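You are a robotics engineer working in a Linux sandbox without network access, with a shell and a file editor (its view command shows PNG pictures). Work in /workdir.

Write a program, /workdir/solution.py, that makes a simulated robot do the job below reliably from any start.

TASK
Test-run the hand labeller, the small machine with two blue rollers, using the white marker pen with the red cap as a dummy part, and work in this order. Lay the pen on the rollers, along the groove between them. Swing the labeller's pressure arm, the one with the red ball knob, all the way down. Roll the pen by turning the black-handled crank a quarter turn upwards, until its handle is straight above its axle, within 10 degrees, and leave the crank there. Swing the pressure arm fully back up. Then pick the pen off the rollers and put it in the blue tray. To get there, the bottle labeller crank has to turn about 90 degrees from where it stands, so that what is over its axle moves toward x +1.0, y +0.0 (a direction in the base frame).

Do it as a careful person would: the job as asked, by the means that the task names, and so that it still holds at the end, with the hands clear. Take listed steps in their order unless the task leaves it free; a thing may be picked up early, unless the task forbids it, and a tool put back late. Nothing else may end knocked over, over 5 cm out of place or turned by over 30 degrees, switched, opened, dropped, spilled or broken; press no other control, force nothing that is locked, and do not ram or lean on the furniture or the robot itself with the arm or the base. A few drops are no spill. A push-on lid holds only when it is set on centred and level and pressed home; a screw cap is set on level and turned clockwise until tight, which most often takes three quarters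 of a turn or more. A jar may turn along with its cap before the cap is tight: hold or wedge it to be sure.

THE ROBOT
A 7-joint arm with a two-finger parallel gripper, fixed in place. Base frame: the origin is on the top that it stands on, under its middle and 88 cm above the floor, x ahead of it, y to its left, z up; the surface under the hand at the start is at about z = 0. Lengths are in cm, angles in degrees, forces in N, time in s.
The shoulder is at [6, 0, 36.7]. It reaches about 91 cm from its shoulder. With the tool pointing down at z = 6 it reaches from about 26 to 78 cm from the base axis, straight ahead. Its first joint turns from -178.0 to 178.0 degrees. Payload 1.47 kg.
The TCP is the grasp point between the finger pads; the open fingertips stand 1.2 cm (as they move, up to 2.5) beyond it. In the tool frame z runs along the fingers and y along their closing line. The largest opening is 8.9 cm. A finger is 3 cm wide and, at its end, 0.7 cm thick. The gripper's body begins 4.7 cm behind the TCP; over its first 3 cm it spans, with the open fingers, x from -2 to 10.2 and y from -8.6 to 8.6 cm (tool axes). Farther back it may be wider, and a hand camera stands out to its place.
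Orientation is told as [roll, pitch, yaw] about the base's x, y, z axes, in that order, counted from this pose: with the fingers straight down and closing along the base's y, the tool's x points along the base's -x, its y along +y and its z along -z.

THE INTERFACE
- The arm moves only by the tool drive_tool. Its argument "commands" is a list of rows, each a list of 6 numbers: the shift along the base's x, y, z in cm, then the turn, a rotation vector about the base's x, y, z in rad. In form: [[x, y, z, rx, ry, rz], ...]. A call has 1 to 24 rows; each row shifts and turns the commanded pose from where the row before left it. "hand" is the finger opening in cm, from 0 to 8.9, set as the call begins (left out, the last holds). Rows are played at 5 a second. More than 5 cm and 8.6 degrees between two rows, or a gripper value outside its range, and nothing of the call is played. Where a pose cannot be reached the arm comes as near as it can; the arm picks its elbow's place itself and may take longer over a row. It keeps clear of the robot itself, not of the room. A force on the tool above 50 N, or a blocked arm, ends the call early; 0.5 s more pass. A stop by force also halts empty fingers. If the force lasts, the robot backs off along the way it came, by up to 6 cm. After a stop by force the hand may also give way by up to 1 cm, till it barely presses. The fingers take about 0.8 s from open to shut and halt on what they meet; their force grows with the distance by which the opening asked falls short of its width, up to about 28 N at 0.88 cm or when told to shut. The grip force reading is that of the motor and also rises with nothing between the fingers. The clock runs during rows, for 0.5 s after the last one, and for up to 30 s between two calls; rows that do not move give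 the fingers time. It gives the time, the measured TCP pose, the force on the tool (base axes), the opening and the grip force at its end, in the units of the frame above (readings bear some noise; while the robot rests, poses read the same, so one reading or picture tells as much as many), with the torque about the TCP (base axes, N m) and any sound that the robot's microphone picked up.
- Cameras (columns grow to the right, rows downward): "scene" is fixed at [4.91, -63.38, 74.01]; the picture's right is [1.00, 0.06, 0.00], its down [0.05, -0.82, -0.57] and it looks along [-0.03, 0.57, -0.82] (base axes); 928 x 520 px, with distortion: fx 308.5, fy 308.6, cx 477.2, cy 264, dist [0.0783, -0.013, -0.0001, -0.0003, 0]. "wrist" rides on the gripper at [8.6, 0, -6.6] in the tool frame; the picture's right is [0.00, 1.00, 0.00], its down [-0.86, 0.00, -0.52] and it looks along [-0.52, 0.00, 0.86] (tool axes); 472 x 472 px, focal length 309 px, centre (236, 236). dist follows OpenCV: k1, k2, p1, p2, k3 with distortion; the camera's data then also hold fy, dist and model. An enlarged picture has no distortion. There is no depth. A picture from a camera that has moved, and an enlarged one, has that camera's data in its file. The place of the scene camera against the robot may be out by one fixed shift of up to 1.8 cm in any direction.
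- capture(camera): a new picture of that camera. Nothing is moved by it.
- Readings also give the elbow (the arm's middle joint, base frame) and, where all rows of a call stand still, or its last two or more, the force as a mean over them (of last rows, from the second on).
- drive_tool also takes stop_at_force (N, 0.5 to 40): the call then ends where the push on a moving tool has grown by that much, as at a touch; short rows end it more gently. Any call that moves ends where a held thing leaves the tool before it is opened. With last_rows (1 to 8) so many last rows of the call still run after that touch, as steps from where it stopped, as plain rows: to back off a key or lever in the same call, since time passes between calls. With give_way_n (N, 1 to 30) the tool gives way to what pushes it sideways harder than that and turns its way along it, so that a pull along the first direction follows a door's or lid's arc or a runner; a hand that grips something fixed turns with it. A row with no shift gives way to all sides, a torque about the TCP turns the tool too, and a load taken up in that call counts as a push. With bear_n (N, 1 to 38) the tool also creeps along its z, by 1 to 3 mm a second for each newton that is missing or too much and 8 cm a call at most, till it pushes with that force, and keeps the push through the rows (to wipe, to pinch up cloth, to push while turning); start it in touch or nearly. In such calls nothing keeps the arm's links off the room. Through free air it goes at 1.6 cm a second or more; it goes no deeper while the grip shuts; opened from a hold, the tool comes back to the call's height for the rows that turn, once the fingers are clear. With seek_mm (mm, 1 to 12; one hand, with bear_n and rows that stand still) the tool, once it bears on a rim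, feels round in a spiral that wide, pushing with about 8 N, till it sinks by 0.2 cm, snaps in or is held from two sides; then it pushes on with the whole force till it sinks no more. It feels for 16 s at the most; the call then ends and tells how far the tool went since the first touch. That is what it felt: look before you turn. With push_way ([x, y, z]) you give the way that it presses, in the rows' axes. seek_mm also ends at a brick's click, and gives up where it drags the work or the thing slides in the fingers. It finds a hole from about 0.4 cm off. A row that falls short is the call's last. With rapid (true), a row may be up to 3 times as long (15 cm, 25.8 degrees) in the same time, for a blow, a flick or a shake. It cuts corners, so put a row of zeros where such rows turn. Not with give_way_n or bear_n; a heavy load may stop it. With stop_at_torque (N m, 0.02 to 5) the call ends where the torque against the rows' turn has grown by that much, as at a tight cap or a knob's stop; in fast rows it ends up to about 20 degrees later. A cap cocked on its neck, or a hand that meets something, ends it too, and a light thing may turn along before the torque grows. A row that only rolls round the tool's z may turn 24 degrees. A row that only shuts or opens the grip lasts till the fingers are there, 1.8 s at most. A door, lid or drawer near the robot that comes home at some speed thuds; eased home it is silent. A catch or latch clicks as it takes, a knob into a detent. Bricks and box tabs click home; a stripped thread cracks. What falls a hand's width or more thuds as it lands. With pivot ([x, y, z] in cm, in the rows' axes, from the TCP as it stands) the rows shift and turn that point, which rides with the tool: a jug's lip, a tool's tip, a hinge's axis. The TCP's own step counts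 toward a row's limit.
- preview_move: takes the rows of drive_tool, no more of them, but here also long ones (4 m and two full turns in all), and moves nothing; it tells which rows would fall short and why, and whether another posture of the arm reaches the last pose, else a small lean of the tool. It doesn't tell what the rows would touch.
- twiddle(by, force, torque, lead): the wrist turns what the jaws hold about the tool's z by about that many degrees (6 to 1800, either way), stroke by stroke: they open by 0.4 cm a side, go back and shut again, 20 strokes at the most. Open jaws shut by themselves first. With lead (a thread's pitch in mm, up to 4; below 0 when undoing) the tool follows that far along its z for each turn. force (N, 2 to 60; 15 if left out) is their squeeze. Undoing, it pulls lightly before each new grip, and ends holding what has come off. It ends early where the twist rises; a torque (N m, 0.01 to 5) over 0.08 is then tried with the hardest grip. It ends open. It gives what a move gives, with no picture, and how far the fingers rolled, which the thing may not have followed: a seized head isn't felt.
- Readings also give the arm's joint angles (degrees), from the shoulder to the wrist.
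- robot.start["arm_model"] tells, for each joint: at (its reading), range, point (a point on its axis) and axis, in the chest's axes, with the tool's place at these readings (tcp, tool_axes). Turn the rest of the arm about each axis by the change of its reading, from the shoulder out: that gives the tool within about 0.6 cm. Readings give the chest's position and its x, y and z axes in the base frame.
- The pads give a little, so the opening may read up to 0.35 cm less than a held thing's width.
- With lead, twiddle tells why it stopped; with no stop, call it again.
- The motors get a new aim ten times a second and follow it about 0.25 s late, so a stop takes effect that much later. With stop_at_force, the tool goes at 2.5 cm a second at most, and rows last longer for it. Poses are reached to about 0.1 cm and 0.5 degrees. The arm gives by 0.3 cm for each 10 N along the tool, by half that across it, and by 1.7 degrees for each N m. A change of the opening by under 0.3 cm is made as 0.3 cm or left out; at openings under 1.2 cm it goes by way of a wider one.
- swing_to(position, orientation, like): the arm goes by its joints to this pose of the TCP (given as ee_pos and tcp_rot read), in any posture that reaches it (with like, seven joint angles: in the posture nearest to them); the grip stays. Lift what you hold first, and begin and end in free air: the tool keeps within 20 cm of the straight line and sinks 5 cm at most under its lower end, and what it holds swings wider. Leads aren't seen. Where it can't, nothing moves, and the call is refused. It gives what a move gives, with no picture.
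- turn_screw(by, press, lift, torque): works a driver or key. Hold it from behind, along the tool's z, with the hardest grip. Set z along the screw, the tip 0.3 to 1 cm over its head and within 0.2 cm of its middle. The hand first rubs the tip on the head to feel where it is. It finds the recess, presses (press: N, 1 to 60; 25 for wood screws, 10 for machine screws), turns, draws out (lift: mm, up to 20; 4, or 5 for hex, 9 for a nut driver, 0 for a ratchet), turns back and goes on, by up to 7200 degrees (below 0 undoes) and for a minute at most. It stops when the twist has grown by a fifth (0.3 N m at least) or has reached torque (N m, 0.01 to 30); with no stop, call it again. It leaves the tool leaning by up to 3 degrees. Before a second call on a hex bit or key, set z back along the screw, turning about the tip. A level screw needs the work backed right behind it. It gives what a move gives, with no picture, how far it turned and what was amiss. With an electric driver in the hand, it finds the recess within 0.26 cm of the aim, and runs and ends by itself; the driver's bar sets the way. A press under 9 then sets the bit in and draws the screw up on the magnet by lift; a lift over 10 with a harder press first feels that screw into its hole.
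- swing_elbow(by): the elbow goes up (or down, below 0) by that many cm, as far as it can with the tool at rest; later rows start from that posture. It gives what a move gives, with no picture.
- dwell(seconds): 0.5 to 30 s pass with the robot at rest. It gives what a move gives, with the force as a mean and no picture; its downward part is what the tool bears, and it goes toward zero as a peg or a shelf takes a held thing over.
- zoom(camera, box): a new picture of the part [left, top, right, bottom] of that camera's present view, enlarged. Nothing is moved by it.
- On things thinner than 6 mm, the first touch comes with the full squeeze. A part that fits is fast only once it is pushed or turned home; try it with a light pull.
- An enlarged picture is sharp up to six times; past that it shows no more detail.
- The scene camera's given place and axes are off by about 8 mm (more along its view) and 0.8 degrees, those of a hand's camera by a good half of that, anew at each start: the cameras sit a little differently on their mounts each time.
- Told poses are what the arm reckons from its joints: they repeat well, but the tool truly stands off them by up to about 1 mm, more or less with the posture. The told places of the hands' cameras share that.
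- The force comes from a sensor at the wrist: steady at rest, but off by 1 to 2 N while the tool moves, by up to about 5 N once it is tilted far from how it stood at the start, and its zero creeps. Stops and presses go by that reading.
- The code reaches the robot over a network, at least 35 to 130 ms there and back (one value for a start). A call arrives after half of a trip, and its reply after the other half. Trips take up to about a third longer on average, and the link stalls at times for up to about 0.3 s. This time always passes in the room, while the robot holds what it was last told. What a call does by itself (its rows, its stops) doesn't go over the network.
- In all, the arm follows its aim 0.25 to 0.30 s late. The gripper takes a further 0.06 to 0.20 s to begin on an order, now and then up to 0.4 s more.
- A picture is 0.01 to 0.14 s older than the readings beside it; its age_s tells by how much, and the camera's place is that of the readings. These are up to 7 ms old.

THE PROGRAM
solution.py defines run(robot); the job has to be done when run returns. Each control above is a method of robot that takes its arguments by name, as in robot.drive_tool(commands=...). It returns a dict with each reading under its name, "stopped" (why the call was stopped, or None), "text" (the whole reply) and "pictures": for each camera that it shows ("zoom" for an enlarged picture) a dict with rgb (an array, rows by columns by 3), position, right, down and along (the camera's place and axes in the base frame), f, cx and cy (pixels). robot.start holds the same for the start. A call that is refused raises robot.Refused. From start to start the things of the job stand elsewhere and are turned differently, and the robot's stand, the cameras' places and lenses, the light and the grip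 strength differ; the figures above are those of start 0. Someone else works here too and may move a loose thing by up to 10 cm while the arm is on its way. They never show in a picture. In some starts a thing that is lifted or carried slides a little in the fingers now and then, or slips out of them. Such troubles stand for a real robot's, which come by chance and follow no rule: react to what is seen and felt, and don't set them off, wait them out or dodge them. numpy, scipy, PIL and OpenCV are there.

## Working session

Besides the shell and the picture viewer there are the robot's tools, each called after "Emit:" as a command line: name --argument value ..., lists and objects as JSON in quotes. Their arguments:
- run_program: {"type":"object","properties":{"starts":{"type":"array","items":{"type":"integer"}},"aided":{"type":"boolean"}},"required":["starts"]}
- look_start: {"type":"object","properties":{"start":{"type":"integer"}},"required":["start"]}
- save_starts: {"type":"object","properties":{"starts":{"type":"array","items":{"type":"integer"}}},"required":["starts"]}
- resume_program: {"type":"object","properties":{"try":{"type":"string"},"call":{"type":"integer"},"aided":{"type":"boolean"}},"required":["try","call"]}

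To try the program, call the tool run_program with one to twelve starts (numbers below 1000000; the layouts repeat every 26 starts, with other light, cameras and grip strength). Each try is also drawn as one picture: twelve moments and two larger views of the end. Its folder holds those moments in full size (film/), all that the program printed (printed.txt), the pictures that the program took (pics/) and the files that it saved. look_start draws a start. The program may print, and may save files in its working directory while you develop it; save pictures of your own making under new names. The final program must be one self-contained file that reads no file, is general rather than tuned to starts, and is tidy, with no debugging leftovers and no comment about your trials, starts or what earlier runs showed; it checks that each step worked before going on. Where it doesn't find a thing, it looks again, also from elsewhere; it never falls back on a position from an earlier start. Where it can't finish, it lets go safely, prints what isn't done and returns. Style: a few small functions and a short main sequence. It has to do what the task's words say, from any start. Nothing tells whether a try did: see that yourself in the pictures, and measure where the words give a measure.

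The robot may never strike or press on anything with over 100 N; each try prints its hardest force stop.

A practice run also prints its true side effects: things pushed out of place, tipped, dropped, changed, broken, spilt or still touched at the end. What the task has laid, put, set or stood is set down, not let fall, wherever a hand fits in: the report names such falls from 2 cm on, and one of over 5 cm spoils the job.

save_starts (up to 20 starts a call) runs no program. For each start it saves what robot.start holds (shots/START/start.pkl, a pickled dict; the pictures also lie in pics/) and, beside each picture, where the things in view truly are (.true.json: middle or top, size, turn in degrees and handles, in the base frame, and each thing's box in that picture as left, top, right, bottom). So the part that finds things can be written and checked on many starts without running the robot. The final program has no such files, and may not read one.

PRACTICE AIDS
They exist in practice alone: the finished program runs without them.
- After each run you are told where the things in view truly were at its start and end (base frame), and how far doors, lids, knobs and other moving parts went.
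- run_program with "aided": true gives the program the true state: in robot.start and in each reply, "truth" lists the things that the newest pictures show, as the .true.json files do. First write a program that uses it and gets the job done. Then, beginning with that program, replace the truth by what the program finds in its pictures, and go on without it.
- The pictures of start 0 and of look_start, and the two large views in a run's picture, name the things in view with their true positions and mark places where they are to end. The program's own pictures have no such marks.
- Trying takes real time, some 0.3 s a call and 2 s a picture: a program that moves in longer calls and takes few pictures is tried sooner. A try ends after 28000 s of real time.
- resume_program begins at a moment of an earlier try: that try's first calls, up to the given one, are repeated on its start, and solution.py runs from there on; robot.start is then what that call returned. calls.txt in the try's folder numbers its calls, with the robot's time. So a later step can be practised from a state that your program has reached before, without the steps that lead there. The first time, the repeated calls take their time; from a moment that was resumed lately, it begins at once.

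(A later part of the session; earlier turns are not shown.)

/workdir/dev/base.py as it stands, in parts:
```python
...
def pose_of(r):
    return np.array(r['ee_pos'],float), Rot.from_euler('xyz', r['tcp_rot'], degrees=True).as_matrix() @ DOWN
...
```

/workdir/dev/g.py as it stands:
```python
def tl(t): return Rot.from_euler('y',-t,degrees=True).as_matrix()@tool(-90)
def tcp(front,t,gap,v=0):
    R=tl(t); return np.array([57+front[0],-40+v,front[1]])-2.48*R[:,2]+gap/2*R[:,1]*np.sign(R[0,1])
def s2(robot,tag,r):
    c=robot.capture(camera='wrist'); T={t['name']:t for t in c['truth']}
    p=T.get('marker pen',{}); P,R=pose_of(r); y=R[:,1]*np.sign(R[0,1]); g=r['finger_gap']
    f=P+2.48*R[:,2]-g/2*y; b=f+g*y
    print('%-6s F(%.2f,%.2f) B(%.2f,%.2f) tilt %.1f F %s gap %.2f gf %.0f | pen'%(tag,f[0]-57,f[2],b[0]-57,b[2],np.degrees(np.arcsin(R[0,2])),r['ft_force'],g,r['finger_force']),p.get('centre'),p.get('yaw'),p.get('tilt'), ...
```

```bash
cd /workdir; ls runs; ls runs/020*; for r in 015 016 017 018 019 020 021; do echo == $r; cat runs/${r}*/printed.txt | cut -c1-220 | head -30; done
```

```text
002_start1
004_start0
005_start0
006_start0
007_start0
008_start0
009_start0
010_start0
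011_start0
012_start0
013_start0
014_start0
015_start0
016_start0
017_start0
018_start0
019_start0
020_start0
021_start0
calls.txt
film
film.png
pics
printed.txt
solution.py
== 015
held [{'centre': [45.3, -41.4, 14.4], 'yaw': -84.0, 'tilt': 3, 'foot_top_z': [13.2, 15.6]}]
laid [{'centre': [45.8, -41.3, 1.0], 'yaw': -86.0, 'tilt': 54, 'foot_top_z': [-0.4, 2.4]}]
SHORT [45.52, -41.57, 17.35]
crank [{'centre': [45.8, -41.3, 1.0], 'yaw': -86.0, 'tilt': 54, 'foot_top_z': [-0.4, 2.4]}, {'centre': [54.0, -43.8, 6.1], 'now': 93.3}, {'centre': [59.1, -40.0, 6.0], 'now': 0.0}]
crank [{'centre': [45.8, -41.3, 1.0], 'yaw': -86.0, 'tilt': 54, 'foot_top_z': [-0.4, 2.4]}, {'centre': [54.0, -43.8, 6.2], 'now': 102.0}, {'centre': [59.1, -40.0, 6.0], 'now': 0.0}]
crank [{'centre': [45.8, -41.3, 1.0], 'yaw': -86.0, 'tilt': 54, 'foot_top_z': [-0.4, 2.4]}, {'centre': [54.1, -43.8, 6.4], 'now': 113.6}, {'centre': [59.1, -40.0, 6.0], 'now': 0.0}]
crank [{'centre': [45.8, -41.3, 1.0], 'yaw': -86.0, 'tilt': 54, 'foot_top_z': [-0.4, 2.4]}, {'centre': [54.2, -43.8, 6.5], 'now': 125.0}, {'centre': [59.1, -40.0, 6.0], 'now': 0.0}]
crank [{'centre': [45.8, -41.3, 1.0], 'yaw': -86.0, 'tilt': 54, 'foot_top_z': [-0.4, 2.4]}, {'centre': [54.3, -43.8, 6.7], 'now': 136.7}, {'centre': [59.1, -40.0, 6.0], 'now': 0.0}]
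crank [{'centre': [45.8, -41.3, 1.0], 'yaw': -86.0, 'tilt': 54, 'foot_top_z': [-0.4, 2.4]}, {'centre': [54.4, -43.8, 6.8], 'now': 147.5}, {'centre': [59.1, -40.0, 6.0], 'now': 0.0}]
crank [{'centre': [45.8, -41.3, 1.0], 'yaw': -86.0, 'tilt': 54, 'foot_top_z': [-0.4, 2.4]}, {'centre': [54.6, -43.8, 6.8], 'now': 158.0}, {'centre': [59.1, -40.0, 6.0], 'now': 0.0}]
crank [{'centre': [45.8, -41.3, 1.0], 'yaw': -86.0, 'tilt': 54, 'foot_top_z': [-0.4, 2.4]}, {'centre': [54.7, -43.8, 6.9], 'now': 167.7}, {'centre': [59.1, -40.0, 6.0], 'now': 0.0}]
crank [{'centre': [45.8, -41.3, 1.0], 'yaw': -86.0, 'tilt': 54, 'foot_top_z': [-0.4, 2.4]}, {'centre': [54.9, -43.8, 6.9], 'now': 177.6}, {'centre': [59.1, -40.0, 6.0], 'now': 0.0}]
== 016
above p [57.13, -40.0, 10.63] F [0.1, -0.3, 0.2] gap 2.04 gf 0  | pen [56.9, -40.1, 6.9] 90.0 99 crank 178.1 arm -0.0 idle -72.8
pre p [57.21, -40.03, 9.57] F [-1.3, 1.7, 4.9] gap 2.07 gf 0  | pen [56.9, -40.1, 6.9] 90.0 99 crank 178.1 arm -0.0 idle -60.0
push0 p [57.25, -40.05, 9.55] F [-3.6, 2.4, 5.6] gap 2.11 gf 1  | pen [56.9, -40.1, 6.9] 90.0 98 crank 178.1 arm -0.0 idle -59.2
push1 p [57.28, -40.06, 9.54] F [-5.6, 2.5, 6.9] gap 2.18 gf 2  | pen [56.9, -40.1, 6.9] 90.0 98 crank 178.1 arm -0.0 idle -59.1
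push2 p [57.34, -40.07, 9.51] F [-7.9, 3.3, 8.0] gap 2.21 gf 3  | pen [57.0, -40.1, 6.9] 90.0 98 crank 178.1 arm -0.0 idle -59.1
push3 p [57.37, -40.09, 9.5] F [-10.2, 4.0, 9.1] gap 2.28 gf 4  | pen [57.0, -40.1, 6.9] 90.0 97 crank 178.1 arm -0.0 idle -59.2
push4 p [57.4, -40.07, 9.48] F [-12.1, 4.4, 10.1] gap 2.31 gf 6  | pen [57.0, -40.1, 6.9] 90.0 97 crank 178.1 arm -0.0 idle -59.3
push5 p [57.42, -40.09, 9.48] F [-14.1, 4.9, 10.0] gap 2.31 gf 6  | pen [57.0, -40.2, 6.9] 90.0 96 crank 178.1 arm -0.0 idle -59.6
push6 p [57.41, -40.13, 9.53] F [-20.3, 7.2, 12.6] gap 2.28 gf 8  | pen [57.0, -40.2, 6.9] 90.0 95 crank 178.1 arm -0.0 idle -59.5
push7 p [57.41, -40.15, 9.52] F [-21.6, 6.9, 12.7] gap 2.28 gf 8  | pen [57.0, -40.2, 6.8] 90.0 94 crank 178.1 arm -0.0 idle -59.7
unload p [57.45, -39.97, 10.01] F [-0.5, 0.0, -0.1] gap 2.01 gf 0  | pen [56.9, -40.1, 7.0] 90.0 94 crank 177.5 arm -0.0 idle -83.3
close p [57.49, -39.95, 10.05] F [0.9, 0.6, 1.5] gap 0.00 gf 23  | pen [57.0, -40.1, 7.0] 90.0 85 crank 177.5 arm -0.0 idle -79.5
lift p [56.55, -40.0, 12.03] F [-0.3, -0.3, 0.0] gap 0.00 gf 23  | pen [56.9, -40.1, 7.0] 90.0 90 crank 177.5 arm -0.0 idle -82.9
== 017
above p [57.4, -40.02, 10.66] F [0.0, -0.3, 0.2] gap 2.96 gf 0  | pen [56.9, -40.1, 6.9] 90.0 99 crank 178.1 arm -0.0 idle -72.8
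pre p [57.49, -40.08, 9.71] F [-0.2, 0.2, 4.6] gap 2.96 gf 1  | pen [56.9, -40.1, 6.9] 90.0 100 crank 178.1 arm -0.0 idle -73.9
push0 p [57.62, -40.12, 9.68] F [-1.2, -0.1, 3.5] gap 2.99 gf 1  | pen [56.9, -40.1, 7.0] 90.0 104 crank 178.1 arm -0.0 idle -79.4
[-2.7, 0.1, 89.6]
push1 p [57.67, -40.12, 9.65] F [-3.4, 0.2, 3.9] gap 3.03 gf 2  | pen [56.9, -40.1, 7.0] 90.0 108 crank 178.1 arm -0.0 idle -84.4
[-2.4, 0.1, 89.6]
push2 p [57.76, -40.13, 9.6] F [-6.2, 1.0, 5.6] gap 3.13 gf 4  | pen [57.0, -40.1, 7.0] 90.0 113 crank 178.1 arm -0.0 idle -89.3
[-2.3, 0.0, 89.6]
push3 p [57.84, -40.12, 9.56] F [-9.4, 2.9, 6.2] gap 3.16 gf 7  | pen [57.0, -40.1, 7.1] 90.0 121 crank 178.1 arm -0.0 idle -99.6
[-2.0, 0.0, 89.6]
open p [57.93, -40.16, 9.53] F [-10.6, 3.5, 6.6] gap 3.43 gf 5  | pen [57.0, -40.1, 7.0] 90.0 121 crank 178.1 arm -0.0 idle -98.0
open p [58.07, -40.16, 9.49] F [-9.2, 2.4, 4.5] gap 3.81 gf 2  | pen [57.0, -40.2, 7.0] 90.0 122 crank 178.1 arm -0.0 idle -96.9
open p [58.14, -40.16, 9.45] F [-10.1, 2.4, 4.9] gap 4.15 gf 1  | pen [57.0, -40.2, 7.0] 90.0 122 crank 178.1 arm -0.0 idle -97.1
unload p [58.03, -40.1, 9.91] F [-2.4, -1.3, -1.5] gap 4.11 gf 0  | pen [56.9, -40.1, 6.9] 90.0 128 crank 177.9 arm -0.0 idle -112.5
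close p [58.08, -40.21, 10.15] F [-5.0, -0.4, 1.1] gap 0.00 gf 16  | pen [56.9, -40.2, 6.9] 90.0 112 crank 177.9 arm -0.0 idle -103.0
lift p [56.55, -40.01, 12.01] F [-0.1, 0.2, -0.1] gap 0.00 gf 16  | pen [56.9, -40.2, 6.9] 90.0 112 crank 177.9 arm -0.0 idle -103.0
== 018
pre p [57.36, -40.01, 9.71] F [-1.2, 0.8, 3.1] gap 2.45 gf 1  [0.01, -0.15, 0.01] [-3.5, 0.1] | pen [56.9, -40.1, 6.9] 90.0 99 crank 178.1 arm -0.0 idle -74.2
push0 p [57.42, -40.03, 9.67] F [-4.0, 2.1, 5.8] gap 2.52 gf 2  [0.07, -0.01, 0.05] [-3.3, 0.0] | pen [57.0, -40.1, 6.9] 90.0 97 crank 178.1 arm -0.0 idle -72.7
push1 p [57.49, -40.05, 9.67] F [-7.5, 3.1, 6.4] gap 2.55 gf 3  [0.07, 0.12, 0.06] [-3.0, 0.0] | pen [57.0, -40.1, 6.9] 90.0 95 crank 178.1 arm -0.0 idle -71.1
push2 p [57.53, -40.09, 9.68] F [-9.0, 3.2, 7.3] gap 2.58 gf 3  [0.12, 0.21, 0.06] [-2.7, -0.1] | pen [57.0, -40.2, 6.9] 90.0 90 crank 178.1 arm -0.0 idle -65.6
push3 p [57.58, -40.12, 9.69] F [-12.0, 4.1, 8.9] gap 2.65 gf 4  [0.19, 0.28, 0.09] [-2.5, -0.1] | pen [57.0, -40.2, 6.9] 90.0 88 crank 178.1 arm -0.0 idle -65.0
push4 p [57.64, -40.13, 9.7] F [-15.0, 5.1, 9.9] gap 2.72 gf 7  [0.18, 0.4, 0.1] [-2.2, -0.2] | pen [57.0, -40.2, 6.8] 90.0 87 crank 178.1 arm -0.0 idle -64.4
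push5 p [57.81, -40.17, 9.69] F [-14.6, 3.4, 9.5] gap 2.86 gf 8  [0.25, 0.46, 0.13] [-2.3, 0.0] | pen [57.0, -40.2, 6.8] 90.0 84 crank 178.1 arm -0.0 idle -63.1
push6 p [57.87, -40.21, 9.68] F [-17.3, 4.9, 10.8] gap 2.89 gf 9  [0.23, 0.55, 0.17] [-2.0, -0.1] | pen [57.0, -40.3, 6.8] 90.0 82 crank 178.1 arm -0.0 idle -61.3
unload p [57.88, -40.23, 9.89] F [-10.7, 1.1, 6.7] gap 2.75 gf 6  [0.18, 0.36, 0.15] [-2.6, 0.1] | pen [57.0, -40.3, 6.9] 90.0 72 crank 178.0 arm -0.0 idle -58.5
unload p [58.09, -40.16, 10.16] F [-2.8, -0.7, 3.8] gap 2.58 gf 2  [0.0, 0.16, 0.05] [-3.4, 0.4] | pen [57.0, -40.3, 6.9] 90.0 66 crank 178.0 arm -0.0 idle -59.3
close p [58.18, -40.01, 10.0] F [-1.8, 0.6, -0.8] gap 0.00 gf 20  [-0.05, -0.15, 0.02] [-3.8, 0.3] | pen [57.0, -40.3, 6.9] 90.0 72 crank 178.0 arm -0.0 idle -62.9
lift p [56.53, -40.04, 12.02] F [-0.2, 0.0, -0.1] gap 0.00 gf 21  [0.01, -0.04, 0.0] [-3.7, 0.2] | pen [57.0, -40.3, 6.9] 90.0 72 crank 178.0 arm -0.0 idle -62.9
== 019
pre p [57.64, -40.05, 9.68] F [1.2, 0.1, 3.8] gap 2.96 gf 1  [0.15, -0.05, 0.0] [-2.5, 0.0] | pen [56.9, -40.1, 6.9] 90.0 107 crank 178.1 arm -0.0 idle -81.3
push1 p [57.69, -40.06, 9.63] F [-1.0, 0.7, 4.2] gap 3.03 gf 2  [0.13, 0.0, 0.02] [-2.3, 0.0] | pen [56.9, -40.1, 7.0] 90.0 110 crank 178.1 arm -0.0 idle -86.7
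push2 p [57.78, -40.07, 9.61] F [-4.2, 2.1, 5.8] gap 3.13 gf 4  [0.14, 0.1, 0.07] [-2.1, -0.1] | pen [57.0, -40.1, 7.0] 90.0 114 crank 178.1 arm -0.0 idle -91.5
push3 p [57.83, -40.1, 9.57] F [-6.9, 2.9, 6.7] gap 3.20 gf 6  [0.13, 0.15, 0.08] [-1.8, -0.1] | pen [57.0, -40.1, 7.0] 89.0 119 crank 178.1 arm -0.0 idle -97.8
push4 p [57.85, -40.12, 9.57] F [-9.8, 3.6, 8.1] gap 3.20 gf 7  [0.2, 0.25, 0.05] [-1.7, -0.1] | pen [57.0, -40.2, 7.1] 89.0 120 crank 178.1 arm -0.0 idle -98.9
tilt5 p [57.68, -40.13, 9.6] F [-8.3, 2.1, 5.8] gap 3.13 gf 4  [0.09, 0.27, 0.07] [-4.1, 0.2] | pen [57.0, -40.2, 7.0] 89.0 122 crank 178.1 arm -0.0 idle -99.5
tilt8 p [57.58, -40.16, 9.71] F [-8.5, 2.0, 4.0] gap 3.09 gf 4  [0.02, 0.2, 0.08] [-7.2, -0.1] | pen [57.0, -40.2, 7.1] 89.0 121 crank 178.1 arm -0.0 idle -100.3
tilt11 p [57.54, -40.18, 9.96] F [-7.5, 0.7, 3.6] gap 3.09 gf 4  [0.05, 0.26, 0.08] [-9.9, 0.0] | pen [57.1, -40.2, 7.2] 89.0 117 crank 178.1 arm -0.0 idle -105.0
back p [57.42, -40.17, 9.94] F [-3.2, 0.0, 1.3] gap 2.99 gf 2  [0.01, 0.04, 0.05] [-10.6, 0.0] | pen [57.1, -40.2, 7.2] 89.0 117 crank 178.1 arm -0.0 idle -102.8
close p [57.6, -39.96, 9.97] F [0.4, -0.6, 1.6] gap 0.00 gf 23  the held thing left th [0.03, -0.06, 0.0] [-11.0, 0.1] | pen [57.1, -40.4, 6.9] 90.0 13 crank 177.7 arm -0.0 idle -13.2
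lift p [56.61, -39.95, 12.13] F [0.2, 0.2, -0.1] gap 0.00 gf 23  [-0.03, 0.02, 0.0] [-11.1, 0.2] | pen [57.1, -40.4, 6.9] 90.0 2 crank 177.7 arm -0.0 idle -18.8
== 020
[-2.7, 0.1, 0.1] [56.9, -40.1, 7.0] 111 [5.5, 8.4] 90.0 crank 182.8 idle -83.8
[-3.1, -0.7, 0.6] [56.9, -40.1, 6.9] 124 [5.4, 8.4] 90.0 crank 190.6 idle -92.9
[-3.0, 0.4, 0.3] [56.9, -40.1, 6.9] 135 [5.4, 8.3] 90.0 crank 198.1 idle -98.4
[-3.8, -0.1, 0.2] [56.9, -40.1, 6.8] 138 [5.4, 8.3] 90.0 crank 205.6 idle -99.6
[-3.0, -0.4, -0.1] [56.9, -40.1, 6.9] 138 [5.4, 8.4] 90.0 crank 213.2 idle -100.2
[-3.8, 0.2, 0.5] [56.9, -40.1, 6.9] 149 [5.5, 8.4] 90.0 crank 220.4 idle -110.3
[-4.1, -0.2, 0.5] [56.8, -40.1, 6.9] 155 [5.5, 8.3] 90.0 crank 224.8 idle -112.9
[-4.0, 0.5, 0.4] [56.8, -40.1, 6.9] 155 [5.5, 8.3] 90.0 crank 230.2 idle -113.2
[-4.2, -0.2, 0.8] [56.8, -40.1, 6.9] 156 [5.5, 8.3] 90.0 crank 232.3 idle -113.8
[-2.8, 0.6, 0.6] [56.8, -40.1, 6.9] 156 [5.4, 8.3] 90.0 crank 233.6 idle -114.2
[0.1, 0.2, -0.1] [56.8, -40.1, 6.9] 156 [5.4, 8.3] 90.0 crank 234.5 idle -114.5
[0.2, 0.4, 0.6] [56.8, -40.1, 6.9] 156 [5.4, 8.3] 90.0 crank 234.5 idle -114.5
[-0.2, 0.3, 0.2] [56.8, -40.1, 6.9] 156 [5.4, 8.3] 90.0 crank 234.5 idle -114.5
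== 021
--- gap 2.6 tilt 1.5 z 6.4 push -0.1
pre    F(-0.79,7.05) B(1.86,7.14) tilt 2.0 F [-1.2, 2.5, 9.5] gap 2.65 gf 1 | pen [56.9, -40.1, 6.9] 90.0 101 cr 178.1 idle -65.2
push   F(-0.82,6.96) B(2.14,6.98) tilt 0.5 F [-15.6, 5.5, 14.9] gap 2.96 gf 9 | pen [57.0, -40.1, 6.8] 90.0 102 cr 178.1 idle -63.8
open   F(-0.83,6.93) B(2.37,6.99) tilt 1.2 F [-15.5, 6.3, 14.2] gap 3.20 gf 7 | pen [56.9, -40.2, 6.8] 90.0 104 cr 178.1 idle -65.7
open   F(-0.68,6.87) B(2.78,7.00) tilt 2.1 F [-13.7, 5.2, 12.5] gap 3.47 gf 6 | pen [56.9, -40.2, 6.8] 90.0 104 cr 178.1 idle -65.3
tilt   F(-0.65,7.04) B(2.71,7.58) tilt 9.1 F [-9.0, 1.8, 6.1] gap 3.40 gf 4 | pen [57.0, -40.2, 6.9] 90.0 98 cr 178.1 idle -62.5
up     F(-0.60,7.16) B(2.69,7.71) tilt 9.4 F [-4.6, -0.3, 2.1] gap 3.33 gf 2 | pen [57.0, -40.2, 6.9] 90.0 92 cr 178.1 idle -60.8
close  F(1.33,7.51) B(1.33,7.51) tilt 9.9 F [-0.1, 0.0, 0.1] gap 0.00 gf 22 | pen [57.1, -40.3, 6.9] 90.0 19 cr 178.1 idle -27.5
lift   F(0.15,8.62) B(0.15,8.62) tilt 2.0 F [0.2, -0.2, 0.3] gap 0.00 gf 22 | pen [57.1, -40.3, 6.9] 90.0 19 cr 178.1 idle -27.5
--- gap 2.4 tilt 1.0 z 6.2 push 0
pre    F(-0.68,7.14) B(1.80,7.22) tilt 1.7 F [-0.9, 3.3, 13.0] gap 2.48 gf 2 | pen [57.1, -40.4, 6.8] 90.0 18 cr 178.1 idle -31.1
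push   F(-0.78,7.00) B(2.08,7.04) tilt 0.8 F [-14.8, 8.7, 14.8] gap 2.86 gf 10 | pen [57.1, -40.4, 6.9] 90.0 35 cr 178.1 idle -65.8
open   F(-0.58,7.24) B(2.14,7.30) tilt 1.1 F [-1.8, 0.9, 4.1] gap 2.72 gf 2 | pen [57.1, -40.4, 6.9] 90.0 37 cr 178.1 idle -61.6
open   F(-0.66,7.10) B(2.43,7.18) tilt 1.4 F [-4.0, 1.0, 2.8] gap 3.09 gf 1 | pen [57.1, -40.4, 6.9] 90.0 39 cr 178.0 idle -67.8
open   F(-0.73,7.01) B(2.67,7.12) tilt 1.9 F [-4.6, 1.2, 2.1] gap 3.40 gf 0 | pen [57.1, -40.4, 6.9] 90.0 42 cr 178.0 idle -70.2
tilt   F(-0.57,7.69) B(2.78,8.24) tilt 9.4 F [0.2, 0.0, 0.3] gap 3.40 gf 0 | pen [57.1, -40.4, 6.9] 90.0 34 cr 178.0 idle -68.7
up     F(-0.86,7.98) B(2.49,8.53) tilt 9.4 F [-0.1, 0.4, 0.1] gap 3.40 gf 0 | pen [57.1, -40.4, 6.9] 90.0 34 cr 178.0 idle -68.7
close  F(0.75,8.23) B(0.75,8.23) tilt 9.4 F [0.0, 0.0, 0.2] gap 0.00 gf 23 | pen [57.1, -40.4, 6.9] 90.0 34 cr 178.0 idle -68.7
lift   F(-0.51,9.31) B(-0.51,9.31) tilt 1.3 F [-0.5, 0.1, -0.3] gap 0.00 gf 23 | pen [57.1, -40.4, 6.9] 90.0 34 cr 178.0 idle -68.7
--- gap 2.8 tilt 1.5 z 6.2 push -0.1
pre    F(-1.61,7.31) B(1.18,7.35) tilt 0.9 F [-0.7, 0.9, 3.9] gap 2.79 gf 0 | pen [57.1, -40.4, 6.9] 90.0 34 cr 178.0 idle -68.7
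push   F(-0.62,7.24) B(2.17,7.30) tilt 1.1 F [-3.6, 2.1, 4.3] gap 2.79 gf 0 | pen [57.0, -40.4, 6.9] 90.0 57 cr 178.0 idle -96.9
open   F(-0.71,7.08) B(2.45,7.17) tilt 1.6 F [-1.0, -1.0, 2.0] gap 3.16 gf 1 | pen [57.0, -40.4, 6.9] 90.0 62 cr 178.0 idle -102.6
tilt   F(-0.67,7.68) B(2.42,8.19) tilt 9.3 F [0.0, 0.1, -0.3] gap 3.13 gf 0 | pen [57.0, -40.3, 6.9] 90.0 56 cr 178.0 idle -98.4
up     F(-0.84,8.03) B(2.25,8.54) tilt 9.4 F [0.1, 0.1, 0.0] gap 3.13 gf 0 | pen [57.0, -40.3, 6.9] 90.0 56 cr 178.0 idle -98.4
close  F(0.72,8.27) B(0.72,8.27) tilt 9.4 F [0.2, 0.3, -0.1] gap 0.00 gf 20 | pen [57.0, -40.3, 6.9] 90.0 56 cr 178.0 idle -98.4
lift   F(-0.45,9.34) B(-0.45,9.34) tilt 1.3 F [-0.6, 0.0, 0.8] gap 0.00 gf 21 | pen [57.0, -40.3, 6.9] 90.0 56 cr 178.0 idle -98.4
```

```bash
cd /workdir; tail -20 solution.py; cat runs/020*/calls.txt | tail -30 | cut -c1-200
```

```text
    a.go(tcp((-1.0,8.6),t0,g0),tl(t0),hand=g0+.8)
    a.go(tcp((-1.0,8.0),t0,g0),tl(t0),hand=g0)
    s2(robot,'pre',a.go(tcp((-1.15,zp),t0,g0),step=.3))
    s2(robot,'push',a.go(tcp((up,zp),t0,g0),step=.15))
    g=g0
    for i in range(n):
        g+=.31
        s2(robot,'open',a.go(tcp((up,zp),t0+1,g),tl(t0+1),hand=g))
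    s2(robot,'tilt',a.go(tcp((up,6.9),10,g),tl(10),ang=1.5))
    s2(robot,'up',a.go(tcp((-.3,7.2),10,g),tl(10),step=.1))
    r=robot.drive_tool(commands=[[0]*6]*2,hand=0); s2(robot,'close',r)
    s2(robot,'lift',a.go([57,-40,11],tl(2),step=.5))
    if a.last['finger_gap']>1:
        a.go([57,-40,10.2],step=.3); robot.drive_tool(commands=[[0]*6]*2,hand=2.5)
def run(robot):
    r=robot.dwell(seconds=0.5); robot.start.update(r)
    a=Arm(robot)
    attempt(robot,a,2.6,1.5,6.4,-.1,2)
    attempt(robot,a,2.4,1.0,6.2,0,3)
    attempt(robot,a,2.8,1.5,6.2,-.1,1)
79 103.8 s drive_tool
80 104.0 s capture
81 104.0 s capture
82 106.3 s drive_tool
83 106.4 s capture
84 106.5 s capture
85 108.8 s drive_tool
86 108.9 s capture
87 109.0 s capture
88 111.2 s drive_tool
89 111.3 s capture
90 111.4 s capture
91 113.7 s drive_tool
92 113.8 s capture
93 113.9 s capture
94 116.1 s drive_tool
95 116.2 s capture
96 116.3 s capture
97 118.6 s drive_tool
98 118.7 s capture
99 118.8 s capture
100 121.0 s drive_tool
101 121.1 s capture
102 121.2 s capture
103 123.5 s drive_tool
104 123.6 s capture
105 123.7 s capture
106 125.9 s drive_tool
107 126.0 s capture
108 126.1 s capture
```

```bash
cd /workdir; for r in 009 010 011 012 013 014; do echo == $r; sed -n '/^def run/,$p' runs/${r}*/solution.py | cut -c1-170 | head -32; cat runs/${r}*/printed.txt | cut -c1-200 | head -22; done
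```

```text
== 009
def run(robot):
    r=robot.dwell(seconds=0.5); robot.start.update(r)
    a=Arm(robot); R=tool(-90)
    for v,zc,g0,g1 in ((0,9.0,1.95,0),(0,8.7,1.95,1.4),(4.5,9.0,2.1,0),(4.5,9.5,2.1,1.4),(-4.5,9.0,1.95,0)):
        print('--',v,zc,g0,g1)
        a.go([57.0,-40+v,10.4],R,hand=g0); robot.drive_tool(commands=[[0]*6]*2)
        print(brief(a.go([57.0,-40+v,zc],R,step=.2)))
        print(brief(robot.drive_tool(commands=[[0]*6]*4,hand=g1)))
        print(brief(a.go([57.0,-40+v,9.7],R,step=.2)))
        r=a.go([57.0,-40+v,11],R,step=.3); print(brief(r))
        show(robot,'up')
        if r['finger_gap']>1.45:
            a.go([57.0,-40+v,9.8],R,step=.3)
        robot.drive_tool(commands=[[0]*6]*2,hand=2.4); a.go([57.0,-40+v,10.6],R)
-- 0 9.0 1.95 0
t 91.8 p [57.2, -40.02, 9.54] rot [-0.2, 0.2, 89.8] F [-2.6, 3.1, 7.7] T [0.11, 0.05, 0.04] gap 2.04 gf 0.4 stop 
t 93.6 p [56.97, -40.1, 9.55] rot [0.0, 0.0, 89.9] F [-7.0, 4.0, 10.9] T [0.19, 0.14, 0.07] gap 1.22 gf 27.5 stop 
t 95.5 p [57.05, -40.24, 9.99] rot [-0.2, 0.1, 89.8] F [-0.2, -0.1, 1.2] T [0.06, 0.02, 0.02] gap 0.00 gf 22.8 stop stopped in row 4: the held thi
t 96.9 p [57.02, -39.98, 10.92] rot [-0.2, 0.2, 89.8] F [0.3, -0.3, -0.3] T [0.04, 0.03, 0.0] gap 0.00 gf 22.2 stop 
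up [{'centre': [57.0, -40.1, 6.9], 'yaw': 90.0, 'tilt': 91, 'foot_top_z': [5.7, 8.1]}]
-- 0 8.7 1.95 1.4
t 104.1 p [57.22, -39.97, 9.53] rot [-0.4, 0.2, 90.0] F [-4.1, 4.2, 12.9] T [0.13, 0.03, 0.06] gap 2.01 gf 2.3 stop 
t 106.6 p [56.95, -40.04, 9.6] rot [0.0, 0.1, 90.0] F [-1.5, 1.3, 2.9] T [-0.02, 0.03, 0.03] gap 1.36 gf 7.5 stop stopped in row 4: the held thi
t 107.9 p [56.97, -40.04, 10.22] rot [-0.1, 0.2, 90.0] F [-0.2, 0.3, -0.1] T [-0.03, -0.05, -0.01] gap 1.43 gf 0.1 stop stopped in row 4: the held thi
t 109.1 p [57.01, -40.0, 10.99] rot [-0.1, 0.2, 90.0] F [-0.2, 0.1, 0.2] T [0.0, -0.02, 0.0] gap 1.43 gf 0.1 stop 
up [{'centre': [57.0, -40.2, 6.9], 'yaw': 90.0, 'tilt': 97, 'foot_top_z': [5.7, 8.2]}]
-- 4.5 9.0 2.1 0
t 115.7 p [57.2, -35.49, 9.62] rot [-0.2, 0.3, 90.1] F [-0.5, 0.9, 7.8] T [0.11, 0.11, 0.0] gap 2.11 gf 0.1 stop 
t 117.5 p [56.97, -35.56, 9.6] rot [-0.1, 0.3, 90.0] F [-6.6, 3.8, 11.7] T [0.1, 0.16, -0.01] gap 1.39 gf 28.0 stop 
t 119.1 p [56.97, -35.62, 10.05] rot [-0.2, 0.4, 90.0] F [-3.4, 1.1, 7.7] T [0.05, -0.01, -0.02] gap 0.37 gf 25.1 stop 
t 120.8 p [56.96, -35.53, 10.92] rot [-0.2, 0.2, 90.1] F [-0.2, 0.3, -0.3] T [-0.03, -0.04, 0.0] gap 0.37 gf 25.8 stop 
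up [{'centre': [57.0, -40.2, 7.8], 'yaw': 90.0, 'tilt': 77, 'foot_top_z': [6.6, 9.1]}]
-- 4.5 9.5 2.1 1.4
t 128.8 p [57.05, -35.49, 9.71] rot [-0.3, 0.3, 90.1] F [-1.5, 1.6, 4.9] T [0.0, 0.01, 0.05] gap 2.07 gf 0.1 stop 
t 130.4 p [56.97, -35.5, 9.61] rot [0.2, 0.3, 90.1] F [-1.4, 1.0, 3.4] T [-0.02, 0.01, -0.01] gap 1.50 gf 1.4 stop 
t 131.2 p [56.96, -35.5, 9.62] rot [0.2, 0.3, 90.1] F [0.0, 0.7, 0.6] T [-0.11, 0.0, -0.01] gap 1.50 gf 1.4 stop 
== 010
def run(robot):
    r=robot.dwell(seconds=0.5); robot.start.update(r)
    a=Arm(robot); R=tool(-90)
    a.go([57,-32,12.5],R); robot.zoom(camera='wrist',box=[176,100,296,220]); robot.zoom(camera='scene',box=[660,320,800,400])
    for v,zc,g0 in ((4.3,10.0,1.3),(4.3,9.75,1.3),(4.3,9.5,1.3),(3.6,9.75,1.3)):
        print('--',v,zc,g0)
        a.go([56.95,-40+v,10.6],R,hand=g0); robot.drive_tool(commands=[[0]*6]*2)
        print(short(a.go([56.95,-40+v,zc],R,step=.15)))
        print(short(robot.drive_tool(commands=[[0]*6]*4,hand=0)))
        r=a.go([56.95,-40+v,11.5],R,step=.3); print(short(r))
        show(robot,'up'); robot.zoom(camera='scene',box=[660,320,800,400])
        r=robot.dwell(seconds=15); print(short(r)); show(robot,'later')
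        if r['finger_gap']>.2:
            a.go([56.95,-40+v,10.15],R,step=.3)
        robot.drive_tool(commands=[[0]*6]*2,hand=1.3); a.go([57.0,-40+v,10.6],R)
        show(robot,'back')
-- 4.3 10.0 1.3
p [57.06, -35.71, 10.09] F [0.1, 0.3, 0.4] gap 1.22 gf 0 
p [57.1, -35.77, 10.3] F [-0.5, -0.5, 1.9] gap 0.00 gf 23  the held thing left th
p [57.12, -35.78, 11.78] F [0.0, -0.2, -0.2] gap 0.00 gf 23 
up [{'centre': [57.0, -40.1, 6.9], 'yaw': 90.0, 'tilt': 72, 'foot_top_z': [5.5, 8.2]}]
p [57.11, -35.76, 11.77] F [0.2, -0.2, -0.1] gap 0.00 gf 23 
later [{'centre': [57.0, -40.1, 6.9], 'yaw': 90.0, 'tilt': 72, 'foot_top_z': [5.5, 8.2]}]
back [{'centre': [57.0, -40.1, 6.9], 'yaw': 90.0, 'tilt': 72, 'foot_top_z': [5.5, 8.2]}]
-- 4.3 9.75 1.3
p [57.12, -35.76, 10.1] F [-0.3, 0.0, 0.6] gap 1.29 gf 0 
p [57.17, -35.84, 10.25] F [-0.2, -0.4, 3.4] gap 0.00 gf 22 
p [57.07, -35.8, 10.77] F [0.1, -0.2, 0.2] gap 0.00 gf 22  the held thing left th
up [{'centre': [57.0, -40.1, 6.9], 'yaw': 90.0, 'tilt': 65, 'foot_top_z': [5.5, 8.3]}]
p [57.07, -35.78, 10.77] F [0.0, -0.4, 0.1] gap 0.00 gf 23 
later [{'centre': [57.0, -40.1, 6.9], 'yaw': 90.0, 'tilt': 65, 'foot_top_z': [5.5, 8.3]}]
back [{'centre': [57.0, -40.1, 6.9], 'yaw': 90.0, 'tilt': 65, 'foot_top_z': [5.5, 8.3]}]
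-- 4.3 9.5 1.3
p [56.98, -35.71, 9.7] F [-1.8, 1.4, 2.9] gap 1.33 gf 1 
p [57.02, -35.79, 10.08] F [-3.8, 1.4, 9.3] gap 0.37 gf 25 
p [56.93, -35.65, 11.48] F [0.5, 0.0, -0.4] gap 0.37 gf 26 
up [{'centre': [56.9, -40.0, 8.3], 'yaw': 90.0, 'tilt': 75, 'foot_top_z': [7.1, 9.6]}]
p [56.94, -35.65, 11.47] F [-0.1, 0.1, 0.0] gap 0.00 gf 22 
== 011
def run(robot):
    r=robot.dwell(seconds=0.5); robot.start.update(r)
    a=Arm(robot); R=a.R; c=a.p.copy()
    robot.drive_tool(commands=[[0]*6]*2,hand=2.3)
    print('table',short(a.go([c[0],c[1],2.0],R,step=.1,stop_at_force=3)))
    for z,g in ((3.45,0),(3.55,0),(3.62,0),(3.7,0),(3.78,0),(3.62,1.2),(3.7,1.2),(3.78,1.2)):
        r=robot.dwell(seconds=.5); a.p=pose_of(r)[0]
        a.go([c[0],c[1],z],R,hand=2.3); r=robot.drive_tool(commands=[[0]*6]*2)
        print('--',z,g,r['ee_pos'][2],short(robot.drive_tool(commands=[[0]*6]*4,hand=g)))
        r=a.go([c[0],c[1],z+.8],R,step=.2); print(short(r))
        r=robot.dwell(seconds=4); print(short(r))
        if r['finger_gap']>1.25: a.go([c[0],c[1],z],R,step=.3)
        robot.drive_tool(commands=[[0]*6]*2,hand=2.3)
table p [40.23, -47.11, 2.46] F [0.1, 0.3, 0.2] gap 2.28 gf 1  the force on the tool 
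-- 3.45 0 3.42 p [40.22, -47.11, 3.41] F [0.3, 0.1, 0.1] gap 1.60 gf 28 
p [40.21, -47.13, 4.21] F [-0.1, 0.1, -0.1] gap 1.60 gf 28 
p [40.22, -47.14, 4.2] F [-0.2, 0.1, -0.2] gap 1.60 gf 28 
-- 3.55 0 3.54 p [40.22, -47.15, 3.53] F [0.0, 0.1, 0.2] gap 1.53 gf 28 
p [40.2, -47.12, 4.34] F [0.3, -0.1, -0.2] gap 1.53 gf 28 
p [40.2, -47.12, 4.33] F [0.5, 0.1, 0.0] gap 1.53 gf 28 
-- 3.62 0 3.59 p [40.31, -47.27, 4.06] F [-0.7, -0.6, 5.9] gap 0.00 gf 23 
p [40.2, -47.02, 4.38] F [-0.2, 0.7, -0.3] gap 0.00 gf 22 
p [40.21, -47.06, 4.41] F [-0.1, 0.4, -0.2] gap 0.00 gf 23 
-- 3.7 0 3.73 p [40.32, -47.25, 4.06] F [-0.5, -0.2, 4.8] gap 0.00 gf 22 
p [40.23, -47.09, 4.37] F [0.2, 0.2, 0.2] gap 0.00 gf 22  the held thing left th
p [40.19, -47.1, 4.39] F [0.0, 0.2, -0.1] gap 0.00 gf 23 
-- 3.78 0 3.75 p [40.31, -47.23, 4.07] F [-0.9, 0.3, 4.0] gap 0.00 gf 21 
p [40.16, -47.09, 4.13] F [-0.2, 0.1, -0.1] gap 0.00 gf 23  the held thing left th
p [40.21, -47.09, 4.15] F [-0.2, 0.1, 0.0] gap 0.00 gf 23 
-- 3.62 1.2 3.6 p [40.17, -47.15, 3.74] F [-0.1, 0.1, 2.4] gap 1.29 gf 1  the held thing left th
p [40.12, -47.19, 4.58] F [-0.3, 0.0, 0.0] gap 1.22 gf 0 
p [40.13, -47.18, 4.56] F [-0.4, 0.1, 0.2] gap 1.22 gf 0 
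-- 3.7 1.2 3.66 p [40.31, -47.28, 3.99] F [0.4, -1.6, 4.3] gap 1.19 gf 1 
p [40.23, -47.09, 4.5] F [0.5, -0.3, 0.2] gap 1.19 gf 0 
p [40.24, -47.1, 4.5] F [0.3, -0.2, 0.1] gap 1.19 gf 0 
== 012
def run(robot):
    r=robot.dwell(seconds=0.5); robot.start.update(r)
    a=Arm(robot); R=tool(-90)
    for u,v,zc,g0 in ((56.7,4.3,8.4,1.85),(56.55,4.3,7.8,1.85),(56.55,0,7.8,1.8)):
        print('--',u,v,zc,g0)
        r=robot.dwell(seconds=.5); a.p=pose_of(r)[0]
        a.go([56.95,-40+v,10.6],R,hand=g0); robot.drive_tool(commands=[[0]*6]*2)
        print(short(a.go([56.95,-40+v,9.6],R,step=.2)))
        a.go([u,-40+v,zc],R,step=.15); r=robot.dwell(seconds=.6); print(brief(r))
        print(brief(robot.drive_tool(commands=[[0]*6]*4,hand=0)))
        print(short(a.go([56.95,-40+v,9.7],R,step=.2)))
        r=a.go([56.95,-40+v,10.8],R,step=.3); print(short(r))
        r=robot.dwell(seconds=4); print(short(r))
        show(robot,'up',ALL)
        if r['finger_gap']>.2:
            a.go([56.95,-40+v,9.8 if r['finger_gap']>1 else 10.2],R,step=.3)
        robot.drive_tool(commands=[[0]*6]*2,hand=2.1); a.go([57.0,-40+v,10.6],R)
-- 56.7 4.3 8.4 1.85
p [56.99, -35.76, 9.69] F [0.6, -0.6, 0.6] gap 1.84 gf 0 
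t 95.7 p [57.08, -35.77, 9.5] rot [-0.4, 0.4, 89.9] F [-2.0, 3.3, 15.4] T [0.15, 0.14, -0.01] gap 1.90 gf 0.8 stop 
t 97.5 p [56.96, -35.76, 9.49] rot [-0.2, 0.6, 90.0] F [-2.9, 2.6, 15.2] T [0.15, 0.18, 0.0] gap 1.53 gf 28.4 stop 
p [56.99, -35.87, 10.08] F [-1.9, 0.0, 5.2] gap 0.37 gf 26 
p [57.04, -35.73, 10.9] F [0.1, 0.0, -0.6] gap 0.37 gf 25 
p [57.04, -35.74, 10.9] F [-0.2, 0.1, -0.5] gap 0.37 gf 26 
up [{'centre': [57.0, -40.0, 7.8], 'yaw': 90.0, 'tilt': 76, 'foot_top_z': [6.6, 9.1]}, {'centre': [64.2, -40.0, 20.6], 'now': -0.0}, {'centre': [54.8, -43.8, 6.9], 'now': 177.1}]
-- 56.55 4.3 7.8 1.85
p [56.96, -35.69, 9.71] F [-0.7, 0.0, 1.8] gap 1.80 gf 0 
t 118.5 p [57.07, -35.75, 9.42] rot [-0.3, 0.6, 90.0] F [-5.0, 5.3, 25.0] T [0.18, 0.24, -0.01] gap 2.01 gf 3.1 stop 
t 120.1 p [56.94, -35.8, 9.46] rot [-0.5, 0.5, 90.0] F [-8.6, 6.6, 27.2] T [0.25, 0.2, -0.01] gap 1.53 gf 26.7 stop 
p [56.97, -35.74, 10.0] F [-2.2, 0.8, 5.5] gap 0.37 gf 25 
p [56.94, -35.68, 10.78] F [-0.4, 0.1, -0.5] gap 0.37 gf 26 
p [56.95, -35.69, 10.76] F [0.0, 0.1, 0.0] gap 0.37 gf 25 
up [{'centre': [57.0, -40.0, 7.7], 'yaw': 89.0, 'tilt': 79, 'foot_top_z': [6.5, 8.9]}, {'centre': [64.2, -40.0, 20.6], 'now': -0.0}, {'centre': [54.8, -43.8, 6.9], 'now': 177.2}]
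-- 56.55 0 7.8 1.8
p [57.0, -40.02, 9.67] F [-0.9, 0.7, 2.6] gap 1.80 gf 0 
t 142.5 p [57.1, -40.07, 9.39] rot [-0.3, 0.2, 89.8] F [-3.5, 5.1, 22.0] T [0.21, 0.2, 0.03] gap 1.97 gf 0.7 stop 
t 144.6 p [56.95, -40.09, 9.43] rot [-0.3, 0.3, 89.9] F [-6.3, 5.9, 23.4] T [0.3, 0.07, -0.04] gap 1.39 gf 28.0 stop 
p [56.99, -40.07, 10.0] F [-0.3, 0.3, 1.4] gap 0.00 gf 21 : the held thing left t
p [56.96, -40.09, 10.67] F [0.1, -0.2, 0.0] gap 0.00 gf 23  the held thing left th
== 013
def run(robot):
    r=robot.dwell(seconds=0.5); robot.start.update(r)
    a=Arm(robot); c=np.array([40.22,-47.12,0]); h=np.array([np.cos(np.radians(-12)),np.sin(np.radians(-12)),0])
    for lean in (15,30,45):
        R=tool(168,lean); p=c-(2.3*R[:,2]-1.3*R[:,0]); p[2]=0
        r=robot.dwell(seconds=.5); a.p,a.R=pose_of(r)
        a.go(p+[0,0,5],R,hand=2.3)
        r=a.go(p+[0,0,1.5],R,step=.15,stop_at_force=3); r=robot.dwell(seconds=.5); print('LEAN',lean,'table',short(r)); z0=r['ee_pos'][2]
        for dz in (.86,1.05,1.15,1.25,1.35):
            r=robot.dwell(seconds=.5); a.p=pose_of(r)[0]; z=z0+dz
            a.go(p+[0,0,z],R,hand=2.3); r=robot.drive_tool(commands=[[0]*6]*2)
            q=robot.drive_tool(commands=[[0]*6]*4,hand=0)
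            print('--',round(r['ee_pos'][2]-z0,2),short(q))
            if q['finger_gap']<1.2: 
                robot.drive_tool(commands=[[0]*6]*2,hand=2.3); break
            r=a.go(p+[0,0,z+.8],R,step=.2)
            r=robot.dwell(seconds=3); print('     ',short(r))
            if r['finger_gap']>1.25: a.go(p+[0,0,z],R,step=.3)
            robot.drive_tool(commands=[[0]*6]*2,hand=2.3)
LEAN 15 table p [39.63, -47.0, 2.77] F [-0.6, 0.1, -0.1] gap 2.28 gf 0 
-- 0.82 p [39.6, -46.99, 3.59] F [-0.4, 0.1, -0.2] gap 1.63 gf 28 
      p [39.61, -47.02, 4.38] F [-0.3, 0.3, -0.5] gap 1.63 gf 28 
-- 1.14 p [39.69, -47.26, 4.35] F [-0.9, -0.2, 7.1] gap 0.00 gf 22 
LEAN 30 table p [40.13, -46.93, 4.39] F [-0.1, -0.3, 0.9] gap 2.31 gf 0 
-- 0.86 p [40.22, -47.14, 5.24] F [-0.2, 0.2, 0.5] gap 0.00 gf 23 
SHORT time: 46.2
ee_pos: [40.54, -47.14, 5.08]
tcp_rot: [-0.2, 38.7, -12.3]
ft_force: [-0.7, 0.6, -0.6]
wrist_torque: [-0.06, -0.03, 0.03]
finger_gap: 2.28
finger_force: 0.1
joint angles: [-43.8, 85.5, -5.2, 26.2, -15.5, 101.2, 148.0]
elbow: [27.09, -20.82, 33.8]
out of reach, approached as far as the arm can: row 2 (row 2: the arm is stretched; short by 0.4 cm and 6.0 degrees)
joints allow a turn about the tool's z of: [30.0, -320.0]
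chest position: [-0.01, -0.0, 36.69]
chest axes: [[1.0, 0.0001, 0.0], [-0.0001, 1.0, 0.0], [0.0, 0.0, 1.0]]
SHORT time: 48.6
ee_pos: [40.33, -46.73, 4.42]
tcp_rot: [-0.1, 39.9, -11.8]
== 014
def run(robot):
    r=robot.dwell(seconds=0.5); robot.start.update(r)
    a=Arm(robot); c=np.array([40.22,-47.12,0])
    a.go([40.2,-47.1,20]); a.go(a.p,tool(-102)); a.go(a.p,tool(-12))
    for lean in (20,30,42):
        R=tool(-12,lean); p=c-(2.3*R[:,2]-1.3*R[:,0]); p[2]=0
        r=robot.dwell(seconds=.5); a.p,a.R=pose_of(r)
        a.go(p+[0,0,5],R,hand=2.6)
        r=a.go(p+[0,0,2.0],R,step=.15,stop_at_force=3); r=robot.dwell(seconds=.5); print('LEAN',lean,'table',short(r)); z0=r['ee_pos'][2]
        for dz in (.9,1.05,1.13,1.21,1.29,1.37):
            r=robot.dwell(seconds=.5); a.p=pose_of(r)[0]; z=z0+dz
            a.go(p+[0,0,z],R,hand=2.6); r=robot.drive_tool(commands=[[0]*6]*2)
            r=robot.drive_tool(commands=[[0,0,z-r['ee_pos'][2],0,0,0],[0]*6])
            q=robot.drive_tool(commands=[[0]*6]*4,hand=0)
            print('--',round(r['ee_pos'][2]-z0,2),short(q))
            if q['finger_gap']<1.2: 
                robot.drive_tool(commands=[[0]*6]*2,hand=2.6); break
            r=a.go(p+[0,0,z+.8],R,step=.2)
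            r=robot.dwell(seconds=3); print('     ',short(r))
            if r['finger_gap']>1.25: a.go(p+[0,0,z],R,step=.3)
            robot.drive_tool(commands=[[0]*6]*2,hand=2.6)
LEAN 20 table p [40.67, -47.23, 2.84] F [0.2, 0.3, 0.9] gap 2.55 gf 0 
-- 0.88 p [40.64, -47.16, 3.71] F [0.1, 0.0, 0.3] gap 1.63 gf 27 
      p [40.67, -47.11, 4.53] F [0.6, -0.1, 0.0] gap 1.63 gf 29 
-- 1.07 p [40.65, -47.2, 3.9] F [0.3, -0.2, 0.4] gap 1.53 gf 28 
      p [40.67, -47.17, 4.67] F [0.4, 0.1, 0.0] gap 1.53 gf 28 
-- 1.14 p [40.73, -47.38, 4.42] F [-0.6, 1.2, 6.9] gap 0.00 gf 22 
LEAN 30 table p [40.12, -46.95, 4.35] F [0.2, -0.6, 1.4] gap 2.58 gf 0 
-- 0.86 p [40.23, -47.15, 5.31] F [0.2, 0.1, 0.1] gap 0.00 gf 23 
LEAN 42 table p [39.67, -46.99, 2.87] F [0.1, 0.3, 0.6] gap 2.58 gf 0 
-- 0.93 p [39.66, -46.94, 3.79] F [0.4, 0.2, 0.5] gap 1.60 gf 28 
      p [39.65, -47.0, 4.55] F [0.3, -0.2, 0.3] gap 1.60 gf 29 
-- 0.98 p [39.63, -46.97, 3.84] F [0.2, -0.1, 0.5] gap 1.56 gf 28 
      p [39.66, -47.0, 4.65] F [-0.2, -0.4, 0.5] gap 1.56 gf 28 
-- 1.07 p [39.64, -46.97, 3.93] F [0.2, 0.0, 0.8] gap 1.53 gf 28 
      p [39.65, -46.99, 4.74] F [0.2, -0.3, 0.5] gap 1.53 gf 28 
-- 1.29 p [39.75, -47.05, 4.45] F [-0.6, 1.1, 5.8] gap 0.00 gf 22 
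```

```bash
cd /workdir; sed -n '/^def run/,$p' runs/019*/solution.py; tail -32 runs/019*/calls.txt; python -c "
import json,glob
t=json.load(open('shots/0/pics/000_scene.true.json'))
for x in (t if isinstance(t,list) else t.get('things',t)): 
    if 'label' in x['name'] or 'pen' in x['name']: print(x)
"
```

```text
def run(robot):
    r=robot.dwell(seconds=0.5); robot.start.update(r)
    a=Arm(robot)
    a.go(tcp((-1.0,8.1),2.0,3),tl(2.0),hand=3.0)
    st(robot,'pre',a.go(tcp((-1.0,6.75),2.0,3),step=.3))
    for i in range(1,5):
        st(robot,'push%d'%i,a.go(tcp((-1.0+.2*i,6.75),2.0,3)))
    for t,u,z in ((5,-.2,6.85),(8,-.15,7.0),(11,-.1,7.15)):
        st(robot,'tilt%d'%t,a.go(tcp((u,z),t,3),tl(t)))
    st(robot,'back',a.go(tcp((-.5,7.15),11,3),tl(11)))
    st(robot,'close',robot.drive_tool(commands=[[0]*6]*2,hand=0))
    st(robot,'lift',a.go([56.5,-40,12],step=.5))
56 73.8 s drive_tool
57 76.8 s drive_tool
58 78.5 s drive_tool
59 79.9 s drive_tool
60 80.0 s capture
61 83.2 s drive_tool
62 84.8 s drive_tool
63 86.1 s drive_tool
64 87.2 s dwell
65 88.5 s drive_tool
66 90.2 s drive_tool
67 90.2 s capture
68 91.1 s drive_tool
69 91.2 s capture
70 92.0 s drive_tool
71 92.2 s capture
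72 93.0 s drive_tool
73 93.1 s capture
74 93.9 s drive_tool
75 94.0 s capture
76 94.8 s drive_tool
77 94.9 s capture
78 95.8 s drive_tool
79 95.9 s capture
80 96.7 s drive_tool
81 96.8 s capture
82 97.6 s drive_tool
83 97.7 s capture
84 99.2 s drive_tool
85 99.2 s capture
86 100.9 s drive_tool
87 101.0 s capture
{'name': 'marker pen', 'centre': [40.2, -47.2, 0.9], 'size': [13.5, 2.0, 1.8], 'yaw': -12.0, 'tilt': 0, 'foot_top_z': [0.0, 1.8], 'box': [604, 387, 674, 416]}
{'name': 'bottle labeller rollers', 'top': [57.0, -40.0, 6.7], 'size': [11.0, 5.6], 'yaw': -90.0}
{'name': 'bottle labeller pressure arm', 'centre': [64.2, -40.0, 20.6], 'handles': [[67.9, -40.0, 24.4]], 'moves': 'turns', 'axis': [0.0, -1.0, 0.0], 'pivot': [64.2, -40.0, 13.4], 'now': -0.0, 'shut_open': [0.0, 85.0], 'box': [764, 308, 887, 400]}
{'name': 'bottle labeller crank', 'centre': [54.0, -43.8, 6.0], 'handles': [[50.4, -54.0, 6.0]], 'moves': 'turns', 'axis': [0.0, 1.0, 0.0], 'pivot': [54.9, -48.2, 6.0], 'now': 90.0, 'shut_open': [0.0, 360.0], 'box': [691, 333, 743, 460]}
```

```bash
cd /workdir; cat >> dev/g.py <<'E'
def rel(robot,r,du=0,dz=0,dt=0,n=1,hold=2,**kw):
    """shift, and tilt about the front fingertip"""
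    P,R=pose_of(r); y=R[:,1]*np.sign(R[0,1]); f=2.46*R[:,2]-r['finger_gap']/2*y
    W=Rot.from_euler('y',-dt,degrees=True); d=np.array([du,0,dz])+f-W.apply(f)
    return robot.drive_tool(commands=[[float(x) for x in np.r_[d,W.as_rotvec()]/n]]*n+[[0]*6]*hold,**kw)
E
cat dev/base.py dev/g.py > solution.py; cat >> solution.py <<'E'
def run(robot):
    r=robot.dwell(seconds=0.5); s2(robot,'start',r)
    for i in range(7):
        r=rel(robot,r,du=.1,dz=.08,dt=1.0); s2(robot,'up%d'%i,r)
    r=rel(robot,r,hand=0); s2(robot,'close',r)
    r=rel(robot,r,du=-.8,dz=1.2,n=3); s2(robot,'lift',r)
E
```

```text
(no output)
```

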